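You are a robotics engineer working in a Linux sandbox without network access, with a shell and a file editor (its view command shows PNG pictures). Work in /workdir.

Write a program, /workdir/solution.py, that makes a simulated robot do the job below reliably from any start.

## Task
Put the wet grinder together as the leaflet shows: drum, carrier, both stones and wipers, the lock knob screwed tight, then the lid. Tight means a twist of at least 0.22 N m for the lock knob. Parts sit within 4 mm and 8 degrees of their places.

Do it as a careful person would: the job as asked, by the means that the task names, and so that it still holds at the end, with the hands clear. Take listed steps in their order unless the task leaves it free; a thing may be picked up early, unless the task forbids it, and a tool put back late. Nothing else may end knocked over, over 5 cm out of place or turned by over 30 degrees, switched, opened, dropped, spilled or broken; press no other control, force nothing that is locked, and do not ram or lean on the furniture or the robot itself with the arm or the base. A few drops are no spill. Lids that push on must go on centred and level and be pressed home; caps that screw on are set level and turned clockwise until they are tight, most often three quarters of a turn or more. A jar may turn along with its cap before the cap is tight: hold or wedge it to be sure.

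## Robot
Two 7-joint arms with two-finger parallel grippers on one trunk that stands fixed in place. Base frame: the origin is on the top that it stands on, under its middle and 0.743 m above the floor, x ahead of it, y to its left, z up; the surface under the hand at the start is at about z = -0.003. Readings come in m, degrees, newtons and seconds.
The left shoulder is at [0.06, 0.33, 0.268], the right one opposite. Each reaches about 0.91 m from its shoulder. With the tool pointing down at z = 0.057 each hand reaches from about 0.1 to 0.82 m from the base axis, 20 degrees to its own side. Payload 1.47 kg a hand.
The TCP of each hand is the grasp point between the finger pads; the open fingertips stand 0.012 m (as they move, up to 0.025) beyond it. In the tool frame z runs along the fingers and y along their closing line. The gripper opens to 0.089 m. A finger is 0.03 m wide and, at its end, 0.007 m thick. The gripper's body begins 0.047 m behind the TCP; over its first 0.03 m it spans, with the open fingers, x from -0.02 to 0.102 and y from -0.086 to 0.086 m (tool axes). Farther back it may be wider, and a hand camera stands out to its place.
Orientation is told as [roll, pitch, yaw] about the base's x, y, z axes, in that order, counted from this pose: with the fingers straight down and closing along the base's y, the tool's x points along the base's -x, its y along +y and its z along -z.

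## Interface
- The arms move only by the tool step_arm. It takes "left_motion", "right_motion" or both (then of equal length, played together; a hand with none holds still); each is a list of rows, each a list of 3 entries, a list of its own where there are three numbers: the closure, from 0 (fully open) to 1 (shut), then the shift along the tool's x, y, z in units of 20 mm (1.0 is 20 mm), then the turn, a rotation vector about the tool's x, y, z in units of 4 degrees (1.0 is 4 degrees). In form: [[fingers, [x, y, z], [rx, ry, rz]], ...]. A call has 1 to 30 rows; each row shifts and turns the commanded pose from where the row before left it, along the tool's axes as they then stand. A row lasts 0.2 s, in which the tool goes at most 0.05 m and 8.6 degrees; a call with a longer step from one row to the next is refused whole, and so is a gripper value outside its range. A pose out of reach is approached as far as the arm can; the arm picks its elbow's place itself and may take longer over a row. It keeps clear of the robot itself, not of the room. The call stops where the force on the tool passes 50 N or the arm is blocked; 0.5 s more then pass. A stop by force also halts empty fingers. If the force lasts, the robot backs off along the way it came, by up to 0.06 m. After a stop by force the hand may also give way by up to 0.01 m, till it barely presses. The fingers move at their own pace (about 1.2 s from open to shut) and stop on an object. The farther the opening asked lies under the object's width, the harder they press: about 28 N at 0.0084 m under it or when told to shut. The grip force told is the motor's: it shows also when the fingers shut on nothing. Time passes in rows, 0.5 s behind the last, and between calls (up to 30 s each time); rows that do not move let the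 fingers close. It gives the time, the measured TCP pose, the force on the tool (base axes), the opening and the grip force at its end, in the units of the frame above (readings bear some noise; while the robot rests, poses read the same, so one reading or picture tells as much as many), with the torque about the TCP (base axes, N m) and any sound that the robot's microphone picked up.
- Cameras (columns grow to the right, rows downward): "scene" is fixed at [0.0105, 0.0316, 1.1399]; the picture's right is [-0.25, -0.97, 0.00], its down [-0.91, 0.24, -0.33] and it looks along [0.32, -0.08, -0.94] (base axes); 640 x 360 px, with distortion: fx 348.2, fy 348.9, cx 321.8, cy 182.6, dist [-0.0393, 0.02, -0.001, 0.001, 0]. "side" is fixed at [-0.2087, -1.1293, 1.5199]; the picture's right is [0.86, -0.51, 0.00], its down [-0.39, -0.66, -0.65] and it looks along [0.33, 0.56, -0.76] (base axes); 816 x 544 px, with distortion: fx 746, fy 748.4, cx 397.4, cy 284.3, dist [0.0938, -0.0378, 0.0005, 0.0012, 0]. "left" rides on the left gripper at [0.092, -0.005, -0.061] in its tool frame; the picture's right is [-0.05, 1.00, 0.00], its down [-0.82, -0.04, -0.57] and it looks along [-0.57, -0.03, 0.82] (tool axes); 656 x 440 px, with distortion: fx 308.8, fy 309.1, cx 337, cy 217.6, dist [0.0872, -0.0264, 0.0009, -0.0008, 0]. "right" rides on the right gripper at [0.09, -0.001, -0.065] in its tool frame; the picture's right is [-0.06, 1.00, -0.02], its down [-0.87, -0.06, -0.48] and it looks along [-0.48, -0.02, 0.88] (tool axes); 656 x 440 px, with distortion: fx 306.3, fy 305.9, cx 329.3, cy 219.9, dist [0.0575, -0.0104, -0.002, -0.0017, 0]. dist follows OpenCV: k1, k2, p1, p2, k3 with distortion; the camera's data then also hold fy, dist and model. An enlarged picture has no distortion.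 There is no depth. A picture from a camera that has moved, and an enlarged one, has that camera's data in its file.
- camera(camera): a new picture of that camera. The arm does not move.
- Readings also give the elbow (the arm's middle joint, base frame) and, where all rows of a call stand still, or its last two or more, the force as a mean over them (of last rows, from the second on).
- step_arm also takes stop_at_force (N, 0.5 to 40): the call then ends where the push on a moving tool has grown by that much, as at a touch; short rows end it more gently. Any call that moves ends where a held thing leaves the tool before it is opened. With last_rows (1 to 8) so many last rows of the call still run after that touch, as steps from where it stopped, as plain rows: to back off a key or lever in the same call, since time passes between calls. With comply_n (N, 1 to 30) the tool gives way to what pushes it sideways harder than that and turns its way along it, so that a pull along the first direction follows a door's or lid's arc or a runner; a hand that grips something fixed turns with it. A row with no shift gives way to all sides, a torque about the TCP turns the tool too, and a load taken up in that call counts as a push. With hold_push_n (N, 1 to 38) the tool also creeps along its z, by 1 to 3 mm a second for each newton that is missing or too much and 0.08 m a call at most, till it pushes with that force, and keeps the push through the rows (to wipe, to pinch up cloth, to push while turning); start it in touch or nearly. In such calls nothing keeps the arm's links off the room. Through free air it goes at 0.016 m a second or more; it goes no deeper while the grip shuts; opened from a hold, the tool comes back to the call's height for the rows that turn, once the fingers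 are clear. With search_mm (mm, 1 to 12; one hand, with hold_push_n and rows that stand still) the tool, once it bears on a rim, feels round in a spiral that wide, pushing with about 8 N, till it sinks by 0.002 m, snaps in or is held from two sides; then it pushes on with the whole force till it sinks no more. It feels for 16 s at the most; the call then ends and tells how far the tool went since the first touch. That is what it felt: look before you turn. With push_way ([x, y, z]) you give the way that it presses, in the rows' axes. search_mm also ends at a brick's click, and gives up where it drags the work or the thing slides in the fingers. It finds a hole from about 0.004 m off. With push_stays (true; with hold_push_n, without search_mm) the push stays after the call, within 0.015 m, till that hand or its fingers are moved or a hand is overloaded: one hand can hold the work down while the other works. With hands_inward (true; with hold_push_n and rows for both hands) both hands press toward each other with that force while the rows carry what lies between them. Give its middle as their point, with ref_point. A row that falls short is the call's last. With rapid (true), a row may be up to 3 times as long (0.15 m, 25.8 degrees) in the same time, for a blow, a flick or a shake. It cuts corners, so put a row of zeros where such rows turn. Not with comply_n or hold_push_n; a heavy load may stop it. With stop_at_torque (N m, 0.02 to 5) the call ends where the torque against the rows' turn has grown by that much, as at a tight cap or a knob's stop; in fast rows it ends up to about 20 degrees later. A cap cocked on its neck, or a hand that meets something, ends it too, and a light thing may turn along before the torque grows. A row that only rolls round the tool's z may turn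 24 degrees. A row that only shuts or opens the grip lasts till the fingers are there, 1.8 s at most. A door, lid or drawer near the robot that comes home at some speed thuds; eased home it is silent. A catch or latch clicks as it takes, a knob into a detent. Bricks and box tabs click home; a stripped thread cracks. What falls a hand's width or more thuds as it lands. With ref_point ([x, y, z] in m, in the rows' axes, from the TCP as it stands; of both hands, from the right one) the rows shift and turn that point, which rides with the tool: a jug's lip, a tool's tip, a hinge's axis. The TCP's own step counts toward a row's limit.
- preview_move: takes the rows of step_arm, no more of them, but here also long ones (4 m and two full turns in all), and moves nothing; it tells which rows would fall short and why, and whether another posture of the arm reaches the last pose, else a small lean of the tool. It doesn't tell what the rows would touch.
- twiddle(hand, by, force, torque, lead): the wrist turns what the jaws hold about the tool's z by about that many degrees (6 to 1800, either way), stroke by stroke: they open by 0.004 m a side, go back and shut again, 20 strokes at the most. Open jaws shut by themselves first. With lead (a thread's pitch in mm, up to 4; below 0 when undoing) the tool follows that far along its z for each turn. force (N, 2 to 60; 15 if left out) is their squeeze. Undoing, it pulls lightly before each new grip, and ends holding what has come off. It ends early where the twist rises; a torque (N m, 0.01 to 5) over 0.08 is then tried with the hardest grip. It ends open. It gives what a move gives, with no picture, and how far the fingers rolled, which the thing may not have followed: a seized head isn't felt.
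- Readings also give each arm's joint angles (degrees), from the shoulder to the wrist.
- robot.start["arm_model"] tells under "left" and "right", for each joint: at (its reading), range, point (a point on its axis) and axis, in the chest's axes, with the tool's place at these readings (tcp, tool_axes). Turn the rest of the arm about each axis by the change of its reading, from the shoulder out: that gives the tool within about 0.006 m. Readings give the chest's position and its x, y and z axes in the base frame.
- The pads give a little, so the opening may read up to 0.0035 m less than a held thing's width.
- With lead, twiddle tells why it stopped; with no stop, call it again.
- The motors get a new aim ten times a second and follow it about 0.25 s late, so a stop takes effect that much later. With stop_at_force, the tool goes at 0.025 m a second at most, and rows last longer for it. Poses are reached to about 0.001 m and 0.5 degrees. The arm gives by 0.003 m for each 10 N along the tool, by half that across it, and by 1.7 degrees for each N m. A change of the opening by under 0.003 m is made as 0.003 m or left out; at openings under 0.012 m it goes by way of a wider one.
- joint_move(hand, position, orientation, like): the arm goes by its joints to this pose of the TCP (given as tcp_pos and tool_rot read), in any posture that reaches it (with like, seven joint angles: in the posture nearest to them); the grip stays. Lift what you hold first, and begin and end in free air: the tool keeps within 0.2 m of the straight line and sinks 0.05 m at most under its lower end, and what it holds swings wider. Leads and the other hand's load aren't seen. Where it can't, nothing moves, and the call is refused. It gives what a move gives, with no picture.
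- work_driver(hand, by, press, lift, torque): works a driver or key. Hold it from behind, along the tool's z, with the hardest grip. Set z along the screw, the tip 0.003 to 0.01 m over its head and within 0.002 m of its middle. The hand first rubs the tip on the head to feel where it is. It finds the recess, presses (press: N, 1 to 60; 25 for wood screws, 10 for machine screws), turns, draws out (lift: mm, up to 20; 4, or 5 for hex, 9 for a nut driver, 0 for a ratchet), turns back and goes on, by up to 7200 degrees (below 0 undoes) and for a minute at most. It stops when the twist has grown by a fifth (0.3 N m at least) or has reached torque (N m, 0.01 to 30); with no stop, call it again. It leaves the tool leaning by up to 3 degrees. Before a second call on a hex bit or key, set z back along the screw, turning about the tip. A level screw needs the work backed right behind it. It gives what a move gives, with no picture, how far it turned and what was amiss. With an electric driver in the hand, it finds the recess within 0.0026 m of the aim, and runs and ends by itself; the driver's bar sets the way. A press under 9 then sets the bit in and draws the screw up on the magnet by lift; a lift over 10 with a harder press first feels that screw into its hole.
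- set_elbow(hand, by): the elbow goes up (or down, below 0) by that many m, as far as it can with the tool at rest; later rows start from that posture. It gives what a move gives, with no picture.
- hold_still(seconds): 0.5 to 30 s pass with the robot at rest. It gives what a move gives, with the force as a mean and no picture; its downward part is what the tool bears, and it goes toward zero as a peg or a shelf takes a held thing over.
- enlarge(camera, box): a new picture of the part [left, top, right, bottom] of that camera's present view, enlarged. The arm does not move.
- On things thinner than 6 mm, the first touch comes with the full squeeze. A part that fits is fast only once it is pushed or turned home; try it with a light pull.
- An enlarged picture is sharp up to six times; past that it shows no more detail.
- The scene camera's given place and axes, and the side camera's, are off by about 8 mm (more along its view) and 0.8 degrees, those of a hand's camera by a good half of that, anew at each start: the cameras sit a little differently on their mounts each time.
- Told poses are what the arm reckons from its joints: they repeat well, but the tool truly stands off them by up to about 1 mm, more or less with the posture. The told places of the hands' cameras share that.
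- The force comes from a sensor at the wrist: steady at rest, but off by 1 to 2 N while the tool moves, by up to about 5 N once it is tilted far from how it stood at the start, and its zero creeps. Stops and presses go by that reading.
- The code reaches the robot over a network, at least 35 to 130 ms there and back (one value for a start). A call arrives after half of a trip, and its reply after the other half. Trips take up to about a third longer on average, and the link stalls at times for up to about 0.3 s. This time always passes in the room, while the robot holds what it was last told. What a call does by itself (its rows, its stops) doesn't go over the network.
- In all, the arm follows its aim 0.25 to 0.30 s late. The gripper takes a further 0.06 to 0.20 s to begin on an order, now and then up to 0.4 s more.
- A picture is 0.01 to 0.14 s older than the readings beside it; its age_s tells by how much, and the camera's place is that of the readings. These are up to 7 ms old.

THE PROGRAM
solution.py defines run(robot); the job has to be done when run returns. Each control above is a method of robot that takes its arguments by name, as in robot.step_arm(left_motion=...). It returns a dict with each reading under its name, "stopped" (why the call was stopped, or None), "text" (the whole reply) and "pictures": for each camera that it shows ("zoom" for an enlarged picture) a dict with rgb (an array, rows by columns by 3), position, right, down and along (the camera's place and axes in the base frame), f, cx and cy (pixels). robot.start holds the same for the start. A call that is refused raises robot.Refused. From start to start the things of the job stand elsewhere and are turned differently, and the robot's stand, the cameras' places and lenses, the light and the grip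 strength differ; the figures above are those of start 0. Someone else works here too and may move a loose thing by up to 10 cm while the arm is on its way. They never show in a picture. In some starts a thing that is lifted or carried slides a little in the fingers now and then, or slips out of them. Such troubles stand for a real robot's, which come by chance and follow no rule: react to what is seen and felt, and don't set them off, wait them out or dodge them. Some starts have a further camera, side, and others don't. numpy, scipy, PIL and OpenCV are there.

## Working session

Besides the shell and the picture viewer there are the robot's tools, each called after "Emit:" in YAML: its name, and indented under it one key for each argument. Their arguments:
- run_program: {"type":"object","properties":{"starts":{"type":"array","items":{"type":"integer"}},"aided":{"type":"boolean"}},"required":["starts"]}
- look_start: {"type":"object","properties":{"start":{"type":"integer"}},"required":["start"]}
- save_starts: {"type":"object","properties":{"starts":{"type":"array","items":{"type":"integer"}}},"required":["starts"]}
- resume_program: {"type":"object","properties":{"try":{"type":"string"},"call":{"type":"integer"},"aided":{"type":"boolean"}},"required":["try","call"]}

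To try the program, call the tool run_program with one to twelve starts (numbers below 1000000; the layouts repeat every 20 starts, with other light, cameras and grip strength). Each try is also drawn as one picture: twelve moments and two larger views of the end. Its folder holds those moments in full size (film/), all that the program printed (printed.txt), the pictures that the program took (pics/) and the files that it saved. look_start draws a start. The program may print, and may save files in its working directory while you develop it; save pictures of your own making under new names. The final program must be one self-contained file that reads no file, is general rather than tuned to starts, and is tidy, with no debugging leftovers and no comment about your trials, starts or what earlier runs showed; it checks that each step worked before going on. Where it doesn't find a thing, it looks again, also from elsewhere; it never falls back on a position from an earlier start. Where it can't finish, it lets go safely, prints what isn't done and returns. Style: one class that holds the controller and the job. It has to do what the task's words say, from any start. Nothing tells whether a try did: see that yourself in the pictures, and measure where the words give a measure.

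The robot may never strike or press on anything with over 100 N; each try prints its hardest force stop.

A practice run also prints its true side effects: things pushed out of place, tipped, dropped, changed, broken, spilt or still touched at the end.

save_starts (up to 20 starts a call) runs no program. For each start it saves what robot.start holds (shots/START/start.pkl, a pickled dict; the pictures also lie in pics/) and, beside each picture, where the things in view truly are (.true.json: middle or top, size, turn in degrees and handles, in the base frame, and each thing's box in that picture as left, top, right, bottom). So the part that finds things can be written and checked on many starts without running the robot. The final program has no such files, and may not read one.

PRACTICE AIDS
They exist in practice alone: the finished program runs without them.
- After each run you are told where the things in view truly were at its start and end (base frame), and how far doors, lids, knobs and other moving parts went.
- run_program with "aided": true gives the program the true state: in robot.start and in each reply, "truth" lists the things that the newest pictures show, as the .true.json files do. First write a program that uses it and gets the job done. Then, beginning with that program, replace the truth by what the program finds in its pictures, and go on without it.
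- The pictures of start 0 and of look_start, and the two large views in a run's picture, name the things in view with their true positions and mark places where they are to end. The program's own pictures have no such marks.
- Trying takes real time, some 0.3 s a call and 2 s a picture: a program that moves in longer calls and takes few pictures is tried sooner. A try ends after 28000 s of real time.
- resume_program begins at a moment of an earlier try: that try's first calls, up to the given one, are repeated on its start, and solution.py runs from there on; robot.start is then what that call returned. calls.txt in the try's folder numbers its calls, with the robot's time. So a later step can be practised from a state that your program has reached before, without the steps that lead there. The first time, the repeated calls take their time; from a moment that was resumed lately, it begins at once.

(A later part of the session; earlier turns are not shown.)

View /workdir/dev/m.png

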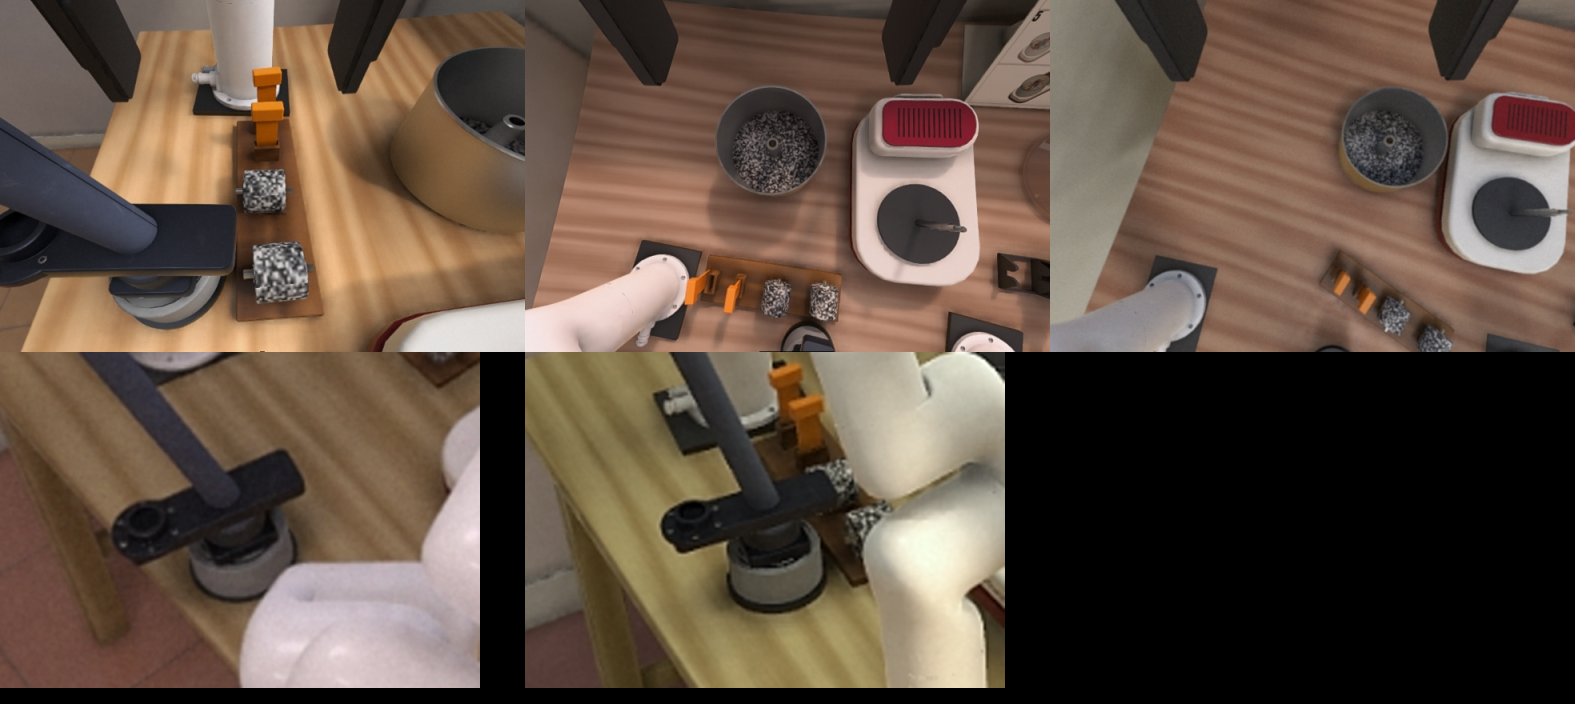

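```bash
cd /workdir; ls; ls dev; cat dev/vis.py
```

```text
dev
pics
runs
shots
solution.py
start0
car.pkl
collect_tail.py
g_car.py
g_fing.py
g_grip.py
g_left.py
g_left2.py
he_left.pkl
left.pkl
lib0.py
m.png
m2.png
m3.png
mont.py
probe.py
scenes0.png
scenes1.png
shape.py
showdata.py
tab.py
vis.py
import numpy as np, cv2
from types import SimpleNamespace as Bag
from scipy.spatial import ConvexHull
from scipy.spatial.transform import Rotation

def rot(v): return Rotation.from_rotvec(v).as_matrix()
def rz(deg): return rot([0,0,np.radians(deg)])
def pose(R=np.eye(3),p=(0,0,0)):
    T=np.eye(4);T[:3,:3]=R;T[:3,3]=p;return T
def inv(T): return pose(T[:3,:3].T,-T[:3,:3].T@T[:3,3])
def apply(T,P): return np.asarray(P)@T[:3,:3].T+T[:3,3]
def twist(v): return pose(rot(v[3:]),v[:3])

def box(x0,x1,y0,y1,z0,z1):
    return np.array([[x,y,z] for x in (x0,x1) for y in (y0,y1) for z in (z0,z1)],float)
def lathe(profile,n=48):
    a=np.arange(n)*2*np.pi/n
    return np.vstack([np.c_[r*np.cos(a),r*np.sin(a),np.full(n,z)] for r,z in profile])
def prism_x(outline,x0,x1):
    return np.array([[x,y,z] for x in (x0,x1) for y,z in outline],float)

def make_model(solids,loops=(),step=2.0,crease=35):
    """solids: convex vertex sets (mm); loops: closed lines lying on an upward face."""
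    V=np.vstack(list(solids)+list(loops)); planes=[];E=[];off=0
    for k,S in enumerate(solids):
        h=ConvexHull(S); eq=h.equations
        planes.append(np.unique(np.round(eq,5),axis=0))
        for f,(tri,nb) in enumerate(zip(h.simplices,h.neighbors)):
            for c in range(3):
                if nb[c]>f and eq[f,:3]@eq[nb[c],:3]<0.9999:
                    E.append((tri[(c+1)%3]+off,tri[(c+2)%3]+off,k,*eq[f,:3],*eq[nb[c],:3],eq[f,:3]@eq[nb[c],:3]<np.cos(np.radians(crease))))
        off+=len(S)
    for L in loops:
        for c in range(len(L)): E.append((off+c,off+(c+1)%len(L),-1,0,0,1,0,0,1,True))
        off+=len(L)
    E=np.array(E,float); i,j=E[:,0].astype(int),E[:,1].astype(int)
    ln=np.linalg.norm(V[i]-V[j],axis=1); n=np.maximum(1,np.round(ln/step)).astype(int)
    e=np.repeat(np.arange(len(E)),n); t=np.concatenate([(np.arange(k)+.5)/k for k in n])
    P=V[i[e]]*(1-t[:,None])+V[j[e]]*t[:,None]
    keep=np.ones(len(P),bool)
    for k,pl in enumerate(planes):
        keep&=~(((P@pl[:,:3].T+pl[:,3]).max(1)<0.05)&(E[e,2]!=k)&(E[e,2]>=0))
    e,t,P=e[keep],t[keep],P[keep]
    return Bag(P=P/1000,D=(V[j[e]]-V[i[e]])/ln[e,None],n1=E[e,3:6],n2=E[e,6:9],sharp=E[e,9]>0,owner=E[e,2].astype(int),
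               w=np.minimum(1,ln[e]/n[e]/step),planes=[pl*[1,1,1,.001] for pl in planes],V=V/1000,ij=(i[e],j[e],t))

def blocked(planes,eye,P,near=0.0004,far=None):
    """Which sight lines from eye to P pass through one of the convex solids."""
    d=P-eye; L=np.linalg.norm(d,axis=1); hit=np.zeros(len(P),bool)
    for pl in planes:
        a=pl[:,:3]@eye+pl[:,3]+0.00005; b=d@pl[:,:3].T
        t=-a/np.where(np.abs(b)<1e-12,1e-12,b)
        t0=np.where(b<0,t,0).max(1); t1=np.where(b>=0,t,1e9).min(1)
        hit|=(t0<t1)&(t0<(1-near/L if far is None else far))&(t1>0)
    return hit

def make_view(pic,hand=None):
    U,_,Vt=np.linalg.svd(np.c_[pic['right'],pic['down'],pic['along']])
    rgb=pic['rgb']
    return Bag(rgb=rgb,told=pose(U@Vt,pic['position']),T=pose(U@Vt,pic['position']),f=np.array([pic['f'],pic.get('fy',pic['f'])]),c=np.array([pic['cx'],pic['cy']]),
               dist=np.array(pic['dist']) if 'dist' in pic else None,hand=hand,
               img=cv2.GaussianBlur(np.sqrt(rgb.astype(np.float32)/255),(0,0),0.8))
PIX=0.5
def project(v,P,T=None):
    T=v.T if T is None else T
    q=(np.asarray(P)-T[:3,3])@T[:3,:3]
    x=q[...,:2]/np.maximum(q[...,2:],1e-3)
    if v.dist is not None:
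        k1,k2,p1,p2,_=v.dist; a,b=x[...,0],x[...,1]; r=np.minimum(a*a+b*b,2.2); g=1+k1*r+k2*r*r
        x=np.stack([a*g+2*p1*a*b+p2*(r+2*a*a),b*g+p1*(r+2*b*b)+2*p2*a*b],-1)
    return x*v.f+v.c-PIX
def rays(v,uv):
    uv=np.asarray(uv,float).reshape(-1,2)+PIX
    x=(uv-v.c)/v.f
    if v.dist is not None: x=cv2.undistortPoints(x[:,None],np.eye(3),v.dist)[:,0]
    return np.c_[x,np.ones(len(x))]@v.T[:3,:3].T
def on_level(v,uv,z):
    d=rays(v,uv); return v.T[:3,3]+d*((z-v.T[2,3])/d[:,2:])
def sample(img,uv):
    uv=np.asarray(uv,np.float32)
    return cv2.remap(img,uv[...,0],uv[...,1],cv2.INTER_LINEAR,borderMode=cv2.BORDER_REPLICATE)

def seen_edges(m,v,T,s,creases=True,others=()):
    """indices of visible edge samples, pixel places, outward pixel normals, whether on the outline"""
    eye=apply(inv(T),v.T[:3,3])/s
    d=eye-m.P; f1=(d*m.n1).sum(1)>0; f2=(d*m.n2).sum(1)>0
    k=np.flatnonzero((f1!=f2)|(f1&f2&m.sharp&(creases|(m.owner<0))))
    W=apply(T,m.P[k]*s); uv=project(v,W); H,Wd=v.rgb.shape[:2]
    ok=(uv[:,0]>3)&(uv[:,0]<Wd-4)&(uv[:,1]>3)&(uv[:,1]<H-4)
    k,W,uv=k[ok],W[ok],uv[ok]
    ok=~blocked(m.planes,eye,m.P[k])
    for om,oT,os in others:
        ok&=~blocked(om.planes,apply(inv(oT),v.T[:3,3])/os,apply(inv(oT),W)/os)
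    k,W,uv=k[ok],W[ok],uv[ok]
    tan=project(v,W+m.D[k]@T[:3,:3].T*1e-4)-uv
    ln=np.linalg.norm(tan,axis=1); n=np.c_[tan[:,1],-tan[:,0]]/np.maximum(ln,1e-9)[:,None]
    out=project(v,W+(m.n1[k]+m.n2[k])@T[:3,:3].T*1e-4)-uv
    n*=np.where((n*out).sum(1)<0,-1,1)[:,None]
    side=np.cross(m.D[k],d[k]); side/=np.maximum(np.linalg.norm(side,axis=1),1e-9)[:,None]
    side*=np.sign((side*(m.n1[k]+m.n2[k])).sum(1))[:,None]
    rim=(f1!=f2)[k]&~blocked(m.planes,eye,m.P[k]+side*0.0006,far=1e3)
    return k,uv,n,rim

def edge_offsets(img,uv,n,reach,floor=0.004):
    """signed distance along n to the most likely edge, and its strength"""
    R=int(np.ceil(reach))+2; o=np.arange(-R,R+1.); t=np.c_[-n[:,1],n[:,0]]
    prof=sum(sample(img,uv[:,None]+o[None,:,None]*n[:,None]+a*t[:,None]) for a in (-2,-1,0,1,2))/5
    g=np.linalg.norm(prof[:,2:]-prof[:,:-2],axis=2)/2; o=o[1:-1]
    peak=(g[:,1:-1]>=g[:,:-2])&(g[:,1:-1]>g[:,2:])&(g[:,1:-1]>floor)
    sc=np.where(peak,np.sqrt(g[:,1:-1])*np.exp(-.5*(o[1:-1]/reach*1.5)**2),0)
    b=sc.argmax(1)+1; r=np.arange(len(uv))
    lo,mid,hi=g[r,b-1],g[r,b],g[r,b+1]
    return o[b]+0.5*(lo-hi)/np.minimum(lo-2*mid+hi,-1e-9),np.where(sc.max(1)>0,mid,0)
```

```bash
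cd /workdir; cat dev/collect_tail.py; cat dev/shape.py; cat dev/showdata.py
```

```text
import pickle
np.set_printoptions(suppress=True)
DOWN=np.diag([-1.,1,-1])
def facing(yaw,lean=(0,0,0)): return rot(np.radians(lean))@rz(yaw)@DOWN
def swing_twist(R):
    z=-R[:,2]; ax=np.cross([0,0,1],z); n=np.linalg.norm(ax)
    lean=ax/n*np.arctan2(n,z[2]) if n>1e-9 else np.zeros(3)
    F=rot(-lean)@R@DOWN
    return np.degrees(lean),np.degrees(np.arctan2(F[1,0],F[0,0]))
class C:
    def __init__(s,robot):
        s.robot=robot;s.now=robot.start;s.grip={'left':0.,'right':0.};s.out=[]
        s.sh={h:np.array(robot.start['arm_model'][h]['point'][0][:2]) for h in s.grip}
        s.mount={h:inv(s.tool(h))@make_view(robot.start['pictures'][h]).told for h in s.grip}
    def tool(s,h): return pose(Rotation.from_euler('xyz',s.now[h+'_tool_rot'],degrees=True).as_matrix()@DOWN,s.now[h+'_tcp_pos'])
    def polar(s,h,T):
        d=T[:2,3]-s.sh[h]; az=np.degrees(np.arctan2(d[1],d[0])); lean,yaw=swing_twist(T[:3,:3])
        return np.r_[np.hypot(*d),az,T[2,3],(yaw-az)%360,(rz(-az)@lean)[:2]]
    def unpolar(s,h,c):
        return pose(facing(c[1]+c[3],rz(c[1])@[c[4],c[5],0]),np.r_[s.sh[h]+(rz(c[1])@[c[0],0,0])[:2],c[2]])
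    def here(s,h):
        c=s.polar(h,s.tool(h)); j=s.now[h+'_joint angles'][6]; w=180+(j if h=='left' else -j)
        c[3]+=360*np.round((w-c[3])/360); return c
    def rows(s,h,path):
        T=s.tool(h);rows=[]
        for Q in path:
            D=inv(T)@Q;T=Q
            rows.append([s.grip[h],list(D[:3,3]/0.02),list(Rotation.from_matrix(D[:3,:3]).as_rotvec(degrees=True)/4)])
        return rows
    def travel(s,h,T,zsafe=0.33):
        a=s.here(h);b=s.polar(h,T);top=max(zsafe,min(a[2],b[2]))
        up=a.copy();up[2]=max(a[2],top);dn=b.copy();dn[2]=max(b[2],top)
        path=[]
        for p,q in ((a,up),(up,dn),(dn,b)):
            fine=[s.unpolar(h,p+(q-p)*t) for t in np.linspace(0,1,11)]
            need=max(max(np.linalg.norm((inv(A)@B)[:3,3])/0.04,Rotation.from_matrix((inv(A)@B)[:3,:3]).magnitude()/np.radians(7.8)) for A,B in zip(fine,fine[1:]))*10
            if need<1e-3: continue
            n=int(np.ceil(need)); path+=[s.unpolar(h,p+(q-p)*t) for t in np.linspace(0,1,n+1)[1:]]
        rows=s.rows(h,path+[T]*3)
        for i in range(0,len(rows),30): s.now=s.robot.step_arm(**{h+'_motion':rows[i:i+30]})
        E=inv(T)@s.tool(h)
        if np.linalg.norm(E[:3,3])>0.003 or s.now['stopped']: print(h,np.round(b,2),'err',np.round(E[:3,3]*1000,1),round(np.degrees(Rotation.from_matrix(E[:3,:3]).magnitude()),2),s.now[h+'_joint angles'],s.now[h+'_elbow'][2],s.now['stopped'])
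    def viewpoint(s,h,P,rel,slant,dist,aim=5):
        M=s.mount[h]; ray=M[:3,:3]@[0,-np.sin(np.radians(aim)),np.cos(np.radians(aim))]
        own=np.degrees(np.arctan2(-ray[0],ray[2])); at=np.array(P,float)
        for _ in range(6):
            d=at[:2]-s.sh[h]; R=rz(np.degrees(np.arctan2(d[1],d[0]))+rel)@rot([0,np.radians(own-slant),0])@DOWN
            at=0.5*at+0.5*(P-R@(M[:3,3]+ray*dist))
        return pose(R,P-R@(M[:3,3]+ray*dist))
    def keep(s,name,h,pic):
        pic=dict(pic);pic['rgb']=cv2.imencode('.png',pic['rgb'])[1]
        s.out.append(dict(name=name,hand=h,pic=pic,tool=s.tool(h),gap=s.now[h+'_finger_gap'],truth=s.now.get('truth')))
    def snap(s,h,name):
        s.now={**s.now,**s.robot.camera(camera=h)}; s.keep(name,h,s.now['pictures'][h])
    def zoom(s,h,name,P):
        pic=s.robot.start['pictures'][h]; v=make_view(pic); v.T=s.tool(h)@s.mount[h]
        uv=project(v,P);H,W=pic['rgb'].shape[:2]
        lo,hi=uv.min(0),uv.max(0);half=max((hi-lo)[0]/2,(hi-lo)[1]/2*W/H,W/12)*np.array([1,H/W]);half=np.minimum(half,[W/2,H/2])
        c=np.clip((lo+hi)/2,half,[W,H]-half)
        s.now={**s.now,**s.robot.enlarge(camera=h,box=[int(x) for x in np.r_[c-half,c+half]])}; s.keep(name,h,s.now['pictures']['zoom'])
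def run(robot):
    c=C(robot); truth={}
    def note():
        for t in c.now.get('truth',[]):
            L=truth.setdefault(t['name'],[])
            if not any(np.linalg.norm(np.subtract(t['centre'],u['centre']))<0.01 for u in L): L.append(t)
    note()
    park={h:c.unpolar(h,[0.3,g*25,0.42,180-g*90,0,0]) for h,g in (('left',1),('right',-1))}
    for h in c.grip: c.travel(h,park[h],0.4)
    for h,g in (('left',1),('right',-1)):
        for i,(P,rel) in enumerate((([0.36,0.36*g,0],180-g*90),([0.36,0.12*g,0],180-g*130))):
            c.travel(h,c.viewpoint(h,np.array(P),rel,8,0.56,0),0.4); c.snap(h,'over%d'%i); note()
            for sd in (1,-1):
                c.zoom(h,'finger%d%+d'%(i,sd),apply(c.tool(h),box(-20,20,sd*38,sd*60,-22,20)/1000))
        t=truth['wet grinder base'][0]; s=t['size'][1]/0.312
        S=np.r_[(np.array(t['centre'])+rz(t['yaw'])@[0,-0.0557*s,0])[:2],t['foot_top_z'][0]]
        for i,(rel,sl,ds) in enumerate(((145,52,0.24),(80,10,0.4),(10,12,0.21),(-70,35,0.4),(-130,48,0.24))):
            c.travel(h,c.viewpoint(h,S+[0,0,0.13*s],180-g*rel,sl,ds))
            P=lathe([(72,65),(20,185)],12)
            if ds>0.3: P=np.vstack([P,box(-75,75,110,205,100,125)@rz(t['yaw']).T])
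            c.zoom(h,'base%d'%i,S+P/1000*s)
        names=['grinder drum','roller stone','batter wiper'] if g>0 else ['grinder lid','roller carrier','lock knob']
        for nm in names:
            for k,t in enumerate(truth.get(nm,[])):
                P=np.array(t['centre']); r=np.hypot(*(P[:2]-c.sh[h]))
                for i,(rel,sl) in enumerate(((180,30),(180-g*70,15)) if r<0.3 else ((180-g*140,30),(180-g*60,10))):
                    c.travel(h,c.viewpoint(h,P,rel,sl,0.3+0.03*(nm=='grinder drum')),0.25)
                    sz=np.array(t['size'])/2*1000
                    c.zoom(h,'%s %d %d'%(nm,k,i),P+lathe([(max(sz[:2])+15,-sz[2]),(max(sz[:2])+15,sz[2])],12)/1000)
        c.travel(h,park[h])
    pickle.dump(dict(views=c.out,truth=truth,mount=c.mount),open('data.pkl','wb'))
# dev: joint fit of shape parameters, object poses, hand-eye
import pickle,sys
from vis import *
def load(f,hand): 
    v=make_view(pickle.load(open(f,'rb')),hand); v.name=f; v.T0=v.told.copy(); return v
def draw(v,items,creases=True):
    im=(255*(v.rgb/255.)**0.7).astype(np.uint8)[...,::-1].copy()
    for m,T,s in items:
        k,uv,n,rim=seen_edges(m,v,T,s,creases,[o for o in items if o[0] is not m or o[1] is not T])
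        for p,r in zip(uv,rim): cv2.circle(im,(int(p[0]*16),int(p[1]*16)),10,(0,255,0) if r else (0,0,255),-1,cv2.LINE_AA,4)
    return im
def tile(ims,cols,out,sc=1,flip=True):
    ims=[cv2.resize(i[::-1,::-1] if flip else i,None,fx=sc,fy=sc,interpolation=cv2.INTER_AREA) for i in ims]
    h=max(i.shape[0] for i in ims);w=max(i.shape[1] for i in ims)
    W=np.zeros(((len(ims)+cols-1)//cols*h,cols*w,3),np.uint8)
    for k,i in enumerate(ims): W[(k//cols)*h:(k//cols)*h+i.shape[0],(k%cols)*w:(k%cols)*w+i.shape[1]]=i
    cv2.imwrite(out,W)
def fit(views,objs,he,reaches,free_shape=True,free_he=True,creases=True,vsig=(0.0004,0.001),he_sig=(0.005,0.008),verbose=True):
    """objs: list of Bag(fn,par(dict),fixed(set),T,dof(list of 0..5 in own frame),views(optional list))"""
    for v in views:
        if not hasattr(v,'d'): v.d=np.zeros(6)
    for reach in reaches:
        for v in views: v.T=v.T0@twist(he[v.hand])@twist(v.d)
        idx={};N=0
        for h in he: idx[h]=N;N+=6
        for v in views: idx[id(v)]=N;N+=6
        for o in objs:
            o.m=make_model(*o.fn(**o.par),step=getattr(o,'step',2.0)); idx[id(o)]=N;N+=6
            if id(o.par) not in idx: idx[id(o.par)]=N;N+=len(o.par)
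        A=[];B=[];Wt=[]
        for o in objs:
            i,j,t=o.m.ij; dP=[]
            for key in o.par:
                q=dict(o.par);q[key]+=0.01; so,lo=o.fn(**q); V=np.vstack(list(so)+list(lo))/1000
                dP.append((V[i]*(1-t[:,None])+V[j]*t[:,None]-o.m.P)/0.01)
            for v in getattr(o,'views',views):
                k,uv,n,rim=seen_edges(o.m,v,o.T,1,creases,[(p.m,p.T,1) for p in objs if p is not o])
                if len(k)<5: continue
                W=apply(o.T,o.m.P[k]); mpp=np.linalg.norm(W-v.T[:3,3],axis=1).mean()/v.f[0]
                rp=max(1.5,reach/1000/mpp)
                off,st=edge_offsets(v.img,uv,n,rp)
                J=np.zeros((len(k),N))
                for a in range(6):
                    e=np.zeros(6);e[a]=1e-6
                    c=((project(v,W,v.T@twist(e))-uv)*n).sum(1)/1e-6
                    J[:,idx[v.hand]+a]=c;J[:,idx[id(v)]+a]=c
                    J[:,idx[id(o)]+a]=((project(v,apply(o.T@twist(e),o.m.P[k]))-uv)*n).sum(1)/1e-6
                for a,d in enumerate(dP):
                    J[:,idx[id(o.par)]+a]=((project(v,apply(o.T,o.m.P[k]+d[k]*0.01))-uv)*n).sum(1)/0.01
                ok=st>0
                A.append(J[ok]/rp*3);B.append(off[ok]/rp*3);Wt.append((np.minimum(1,st/0.02)*o.m.w[k]*np.where(rim,1,0.4))[ok])
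                v.res=np.median(np.abs(off[ok]))*mpp*1000
        A=np.vstack(A);B=np.concatenate(B);Wt=np.concatenate(Wt)*0.2
        pr=np.zeros(N);x0=np.zeros(N)
        for h in he: pr[idx[h]:idx[h]+6]=1/np.repeat(he_sig,3)**2 if free_he else 1e16; x0[idx[h]:idx[h]+6]=-he[h] if free_he else 0
        for v in views: pr[idx[id(v)]:idx[id(v)]+6]=1/np.repeat(vsig,3)**2;x0[idx[id(v)]:idx[id(v)]+6]=-v.d
        for o in objs:
            pr[idx[id(o)]:idx[id(o)]+6]=[1e3 if a in o.dof else 1e16 for a in range(6)]
            pr[idx[id(o.par)]:idx[id(o.par)]+len(o.par)]=[1 if free_shape and k not in o.fixed else 1e9 for k in o.par]
        x=np.zeros(N)
        for it in range(6):
            w=Wt/(1+(B-A@x)**2*(0.3 if it<2 else 1))
            H=A.T@(A*w[:,None])+np.diag(pr); sc=1/np.sqrt(np.diag(H))
            x=sc*np.linalg.solve(H*sc*sc[:,None],sc*(A.T@(w*B)+pr*x0))
        for h in he: he[h]=he[h]+x[idx[h]:idx[h]+6]
        for v in views: v.d=v.d+x[idx[id(v)]:idx[id(v)]+6]
        done=set()
        for o in objs:
            o.T=o.T@twist(x[idx[id(o)]:idx[id(o)]+6])
            if id(o.par) in done: continue
            done.add(id(o.par))
            for a,k in enumerate(o.par): o.par[k]+=x[idx[id(o.par)]+a]
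    for v in views: v.T=v.T0@twist(he[v.hand])@twist(v.d)
    for o in objs: o.m=make_model(*o.fn(**o.par),step=getattr(o,'step',2.0))
    if verbose:
        for h in he: print(h,'he mm',np.round(he[h][:3]*1000,2),'deg',np.round(np.degrees(he[h][3:]),3))
        for o in objs: print(o.fn.__name__,np.round(o.T[:3,3]*1000,2),np.round(Rotation.from_matrix(o.T[:3,:3]).as_euler('xyz',degrees=True),2),{k:round(float(a),2) for k,a in o.par.items()})
        print('res',[round(float(getattr(v,'res',-1)),2) for v in views]); print('view d',[round(float(np.linalg.norm(v.d[:3])*1000),2) for v in views])
import sys
from shape import *
def loaddata(d):
    D=pickle.load(open(d+'/data.pkl','rb')); V=[]
    for e in D['views']:
        p=dict(e['pic']);p['rgb']=cv2.imdecode(p['rgb'],1); v=make_view(p,e['hand']); v.name=e['name'];v.T0=v.told.copy();v.gap=e['gap'];v.truth=e['truth']
        v.tool=v.told@inv(D['mount'][v.hand]); V.append(v)
    return V,D
if __name__=='__main__':
    V,D=loaddata(sys.argv[1])
    tile([v.rgb[...,::-1] for v in V],8,'m.png',0.35)
```

```bash
cd /workdir; cat dev/g_car.py; cat dev/g_left.py; cat dev/g_fing.py; cat dev/mont.py
```

```text
from shape import *
def carrier(H=80,pw=19.5,py0=25.8,py1=28.8,bw=11.5,bz=69,hx=5.8,hy=3.9,rx=72,ry0=25.5,ry1=28.5,rh=8,ox0=69,ox1=73,ix0=13.5,ix1=17.5,
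            nb=25.5,nbz=9,nt0=9,nt1=12,nh=38,nw=3.8,nz1=30,nz0=20,aw=6,az0=58,az1=70,ky0=41,ky1=74.5,kw=6.7,kz0=57,kz1=70,sw=4,sy0=43.5,sy1=71.5):
    S=[box(-bw,bw,-py0,py0,bz,H)];L=[np.array([[-hx,-hy,H],[hx,-hy,H],[hx,hy,H],[-hx,hy,H]])]
    for g in (1,-1):
        f=np.array([g,g,1]);f2=np.array([g,-g,1])
        S+=[box(-pw,pw,py0,py1,0,H)*f,box(-rx,rx,ry0,ry1,0,rh)*f,box(-aw,aw,py1,ky0,az0,az1)*f,box(-kw,kw,ky0,ky1,kz0,kz1)*f]
        L+=[np.array([[-sw,sy0,kz1],[sw,sy0,kz1],[sw,sy1,kz1],[-sw,sy1,kz1]])*f]
        for x0,x1 in ((ox0,ox1),(ix0,ix1)):
            h=prism_x([(nw,0),(nb,0),(nb,nbz),(nt1,nh),(nt0,nh),(nw,nz1)],x0,x1)
            S+=[h*f,h*f2,box(x0,x1,-nw,nw,0,nz0)*f]
    return S,L
import inspect
def pars(fn): return {k:float(p.default) for k,p in inspect.signature(fn).parameters.items()}
if __name__=='__main__':
    d='../runs/003_start0/'
    views=[load(d+n+'.pkl','right') for n in 'bz0 bz1 bz2 bz3 bz4 bzz0 bzz1 bzz2 bzz3 bzz4'.split()]+[load('../runs/002_start0/b1.pkl','right')]
    o=Bag(fn=carrier,par=pars(carrier),fixed=set(),T=pose(rz(-77),[0.287,-0.352,-0.003]),dof=[0,1,2,5])
    he={'right':np.zeros(6)}
    fit(views,[o],he,[8,8,6,6,4,4,3],free_shape=False)
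    fit(views,[o],he,[3,3,2,2,2,1.5,1.5,1,1,1,.7,.7,.5,.5])
    tile([draw(v,[(o.m,o.T,1)]) for v in [views[i] for i in (0,1,2,4,7,9)]],3,'m.png')
    pickle.dump((he,o.par,o.T),open('car.pkl','wb'))
from shape import *
from g_car import pars
def rbox(a,b,z0,z1,r,n=4):
    t=np.linspace(0,np.pi/2,n); P=[]
    d=np.array([[np.cos(u)*np.cos(w),np.cos(u)*np.sin(w),np.sin(u)] for u in t[:-1] for w in t]+[[0,0,1]])
    for sx in(1,-1):
        for sy in (1,-1):
            P+=[(d*r+[a-r,b-r,0])*[sx,sy,1]+[0,0,z1-r],(d*r+[a-r,b-r,0])*[sx,sy,-1]+[0,0,z0+r]]
    return np.vstack(P)
def ring(r,z,n=48): return lathe([(r,z)],n)
def stone(r=23,h=21,c=1.5,ar=3,ah=30.5):
    S=[lathe([(r-c,-h),(r,-h+c),(r,h-c),(r-c,h)],32),lathe([(ar,-ah),(ar,ah)],16)]
    return [s[:,[2,0,1]] for s in S],[]
def wiper(a=6.5,b=16.5,hz=15,r=1.5,t=2,w=11.5,L=83):
    return [rbox(a,b,-hz,0,r),box(-t,t,-w,w,-L,-hz+1)],[]
def base(dr=60,dz=80,dt=4,sr=5.2,sz=156,fw=3.7,fz=167,tr=3.7,tz=178,tc=1):
    a=np.linspace(-.75,.75,5)
    fl=np.array([[g*sr*np.cos(u),fw*u/.75,z] for g in(1,-1) for u in a for z in (sz,fz)])
    return [lathe([(dr,dz-dt),(dr,dz)],32),lathe([(sr,dz),(sr,sz)],16),fl,lathe([(tr,fz),(tr,tz-tc),(tr-tc,tz)],16)],[]
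def drum_out(R=89.5,H=106,Rb=80,Ri=87,Rm=83):
    return [lathe([(Rb,0),(R,H)],64)],[ring(Ri,H,64)]
def tube(r=9.5,ri=6,z=68):
    return [lathe([(r,z-15),(r,z)],24)],[ring(ri,z,24)]
if __name__=='__main__':
    d='../runs/003_start0/';d2='../runs/002_start0/'
    L=lambda dd,s:[load(dd+n+'.pkl','left') for n in s.split()]
    vs=L(d,'cz0 cz1 cz2 czz0 czz1 czz2')+L(d2,'c1 c2')
    vb=L(d,'dz0 dz1 dz2 dzz0 dzz1 dzz2')+L(d2,'d1 d2')
    vd=L(d,'ez0')+L(d2,'c3')
    ps,pw=pars(stone),pars(wiper)
    O=[Bag(fn=stone,par=ps,fixed=set(),T=pose(rz(-173),[0.297,0.224,0.031]),dof=[0,1,2,4,5],views=vs),
       Bag(fn=stone,par=ps,fixed=set(),T=pose(rz(-168),[0.305,0.142,0.031]),dof=[0,1,2,4,5],views=vs),
       Bag(fn=wiper,par=pw,fixed={'L'},T=pose(rz(93),[0.283,0.325,0.091]),dof=[0,1,2,5],views=vs),
       Bag(fn=wiper,par=pw,fixed={'L'},T=pose(rz(102),[0.275,0.287,0.091]),dof=[0,1,2,5],views=vs),
       Bag(fn=base,par=pars(base),fixed={'tz'},T=pose(rz(-80),[0.3255,-0.078,-0.003]),dof=[0,1,2,5],views=vb,step=1.0),
       Bag(fn=drum_out,par=pars(drum_out),fixed={'H'},T=pose(rz(-80),[0.46,0.227,-0.003]),dof=[0,1,2],views=vd)]
    he={'left':np.zeros(6)}
    fit(vs+vb+vd,O[:4],he,[8,8,6,6,4,4,3],free_shape=False)
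    fit(vs+vb+vd,O[:4],he,[3,2,2,1.5,1,1])
    # triangulate hand-picked points
    def tri(obs):
        A=np.zeros((3,3));b=np.zeros(3)
        for v,(x,y) in obs:
            r=rays(v,[655-x,443-y])[0];r/=np.linalg.norm(r);M=np.eye(3)-np.outer(r,r);A+=M;b+=M@v.T[:3,3]
        return np.linalg.solve(A,b)
    print('tip',tri([(vb[0],(336,281)),(vb[1],(396,86)),(vb[2],(375,165))]))
    print('foot',tri([(vb[4],(351,288)),(vb[5],(341,284))]))
    print('tube',tri([(vd[0],(325,217)),(vd[1],(322,170))]))
    pickle.dump((he,O),open('left.pkl','wb'))
    tile([draw(v,[(o.m,o.T,1) for o in O[:4]]) for v in [vs[i] for i in (1,3,5)]],3,'m.png')
from showdata import *
from g_left import *
np.set_printoptions(suppress=True)
def base2(dr=62.6,dz=69.4,dt=3,sr=5.54,sz=153.6,fw=3.62,fx=5.54,fe=4.2,fz=165.8,tr=3.65,tz=178,tc=0.9):
    fl=np.array([[g*x,y*h,z] for g in(1,-1) for h in (1,-1) for x,y in ((fe,fw),(fx,fw*.4)) for z in (sz,fz)])
    return [lathe([(dr,dz-dt),(dr,dz)],32),lathe([(sr,dz),(sr,sz)],16),fl,lathe([(tr,fz),(tr,tz-tc),(tr-tc,tz)],16)],[]
def plate(w,y0,y1,z0,z1,r):
    a=np.linspace(0,np.pi/2,4)
    o=[(w-r+r*np.cos(u),z1-r+r*np.sin(u)) for u in a]+[(w,z0)]
    return np.array([[g*x,y,z] for x,z in o for g in (1,-1) for y in (y0,y1)])
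def fingers(y0=44.4,pw=15,pz=11,pr=2,y1=46.4,w=16,z1=12.1,r=3,y2=51.4,rw=8,rz_=3,y3=56,z0=-27):
    S=[plate(pw,y0,y1,z0,pz,pr),plate(w,y1,y2,z0,z1,r),plate(rw,y2,y3,z0,rz_,2)]
    return S+[s*[1,-1,1] for s in S],[]
def scaled(fn,s):
    def f(**k):
        a,b=fn(**k); return [x*s for x in a],[x*s for x in b]
    f.__name__=fn.__name__; return f
if __name__=='__main__':
  for d in sys.argv[1:]:
    V,D=loaddata(d); t=D['truth']['wet grinder base'][0]; s=t['size'][1]/0.312
    S=np.r_[(np.array(t['centre'])+rz(t['yaw'])@[0,-0.0557*s,0])[:2],t['foot_top_z'][0]]
    vb=[v for v in V if v.name[:4] in('base','shaf')]
    o=Bag(fn=scaled(base2,s),par=pars(base2),fixed={'tz'},T=pose(rz(t['yaw']),S),dof=[0,1,2,5],step=1.0)
    he={'left':np.zeros(6),'right':np.zeros(6)}
    fit([v for v in vb if v.name[0]=='b'],[o],he,[12,12,8,8,6,4,3,2],free_shape=False,creases=False,verbose=False)
    fit(vb,[o],he,[2,1.5,1,1,.7,.5,.5],creases=False); print(S,t['yaw'])
    ims=[draw(v,[(o.m,o.T,1)]) for v in vb[:2]]
    for h in he:
        vf=[v for v in V if v.name[:4]=='fing' and v.hand==h]
        for v in vf: v.T0=inv(v.tool)@v.told
        f=Bag(fn=fingers,par=pars(fingers),fixed={'z0'},T=np.eye(4),dof=[0,1,2,3,4,5],step=1.0)
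        fit(vf,[f],{h:he[h]},[2,2,1.5,1],free_shape=False,free_he=False,creases=False,vsig=(1e-6,1e-6),verbose=False)
        fit(vf,[f],{h:he[h]},[1,1,.7,.5,.5],free_he=False,creases=False,vsig=(1e-6,1e-6))
        ims+=[draw(v,[(f.m,f.T,1)]) for v in vf[:2]]
    tile(ims,3,'m.png')
import sys,cv2,numpy as np
# usage: mont.py out cols scale [r] files...
out=sys.argv[1];cols=int(sys.argv[2]);sc=float(sys.argv[3]);fs=sys.argv[4:]
rot=False
if fs[0]=='r': rot=True;fs=fs[1:]
ims=[]
for f in fs:
    im=cv2.imread(f)
    if rot: im=im[::-1,::-1].copy()
    im=cv2.resize(im,None,fx=sc,fy=sc,interpolation=cv2.INTER_AREA if sc<1 else cv2.INTER_CUBIC)
    cv2.putText(im,'/'.join(f.split('/')[-3:])[-40:],(3,12),0,0.4,(0,255,255),1)
    ims.append(im)
h=max(i.shape[0] for i in ims);w=max(i.shape[1] for i in ims)
rows=(len(ims)+cols-1)//cols
W=np.zeros((rows*h,cols*w,3),np.uint8)
for k,i in enumerate(ims): W[(k//cols)*h:(k//cols)*h+i.shape[0],(k%cols)*w:(k%cols)*w+i.shape[1]]=i
cv2.imwrite(out,W)
```

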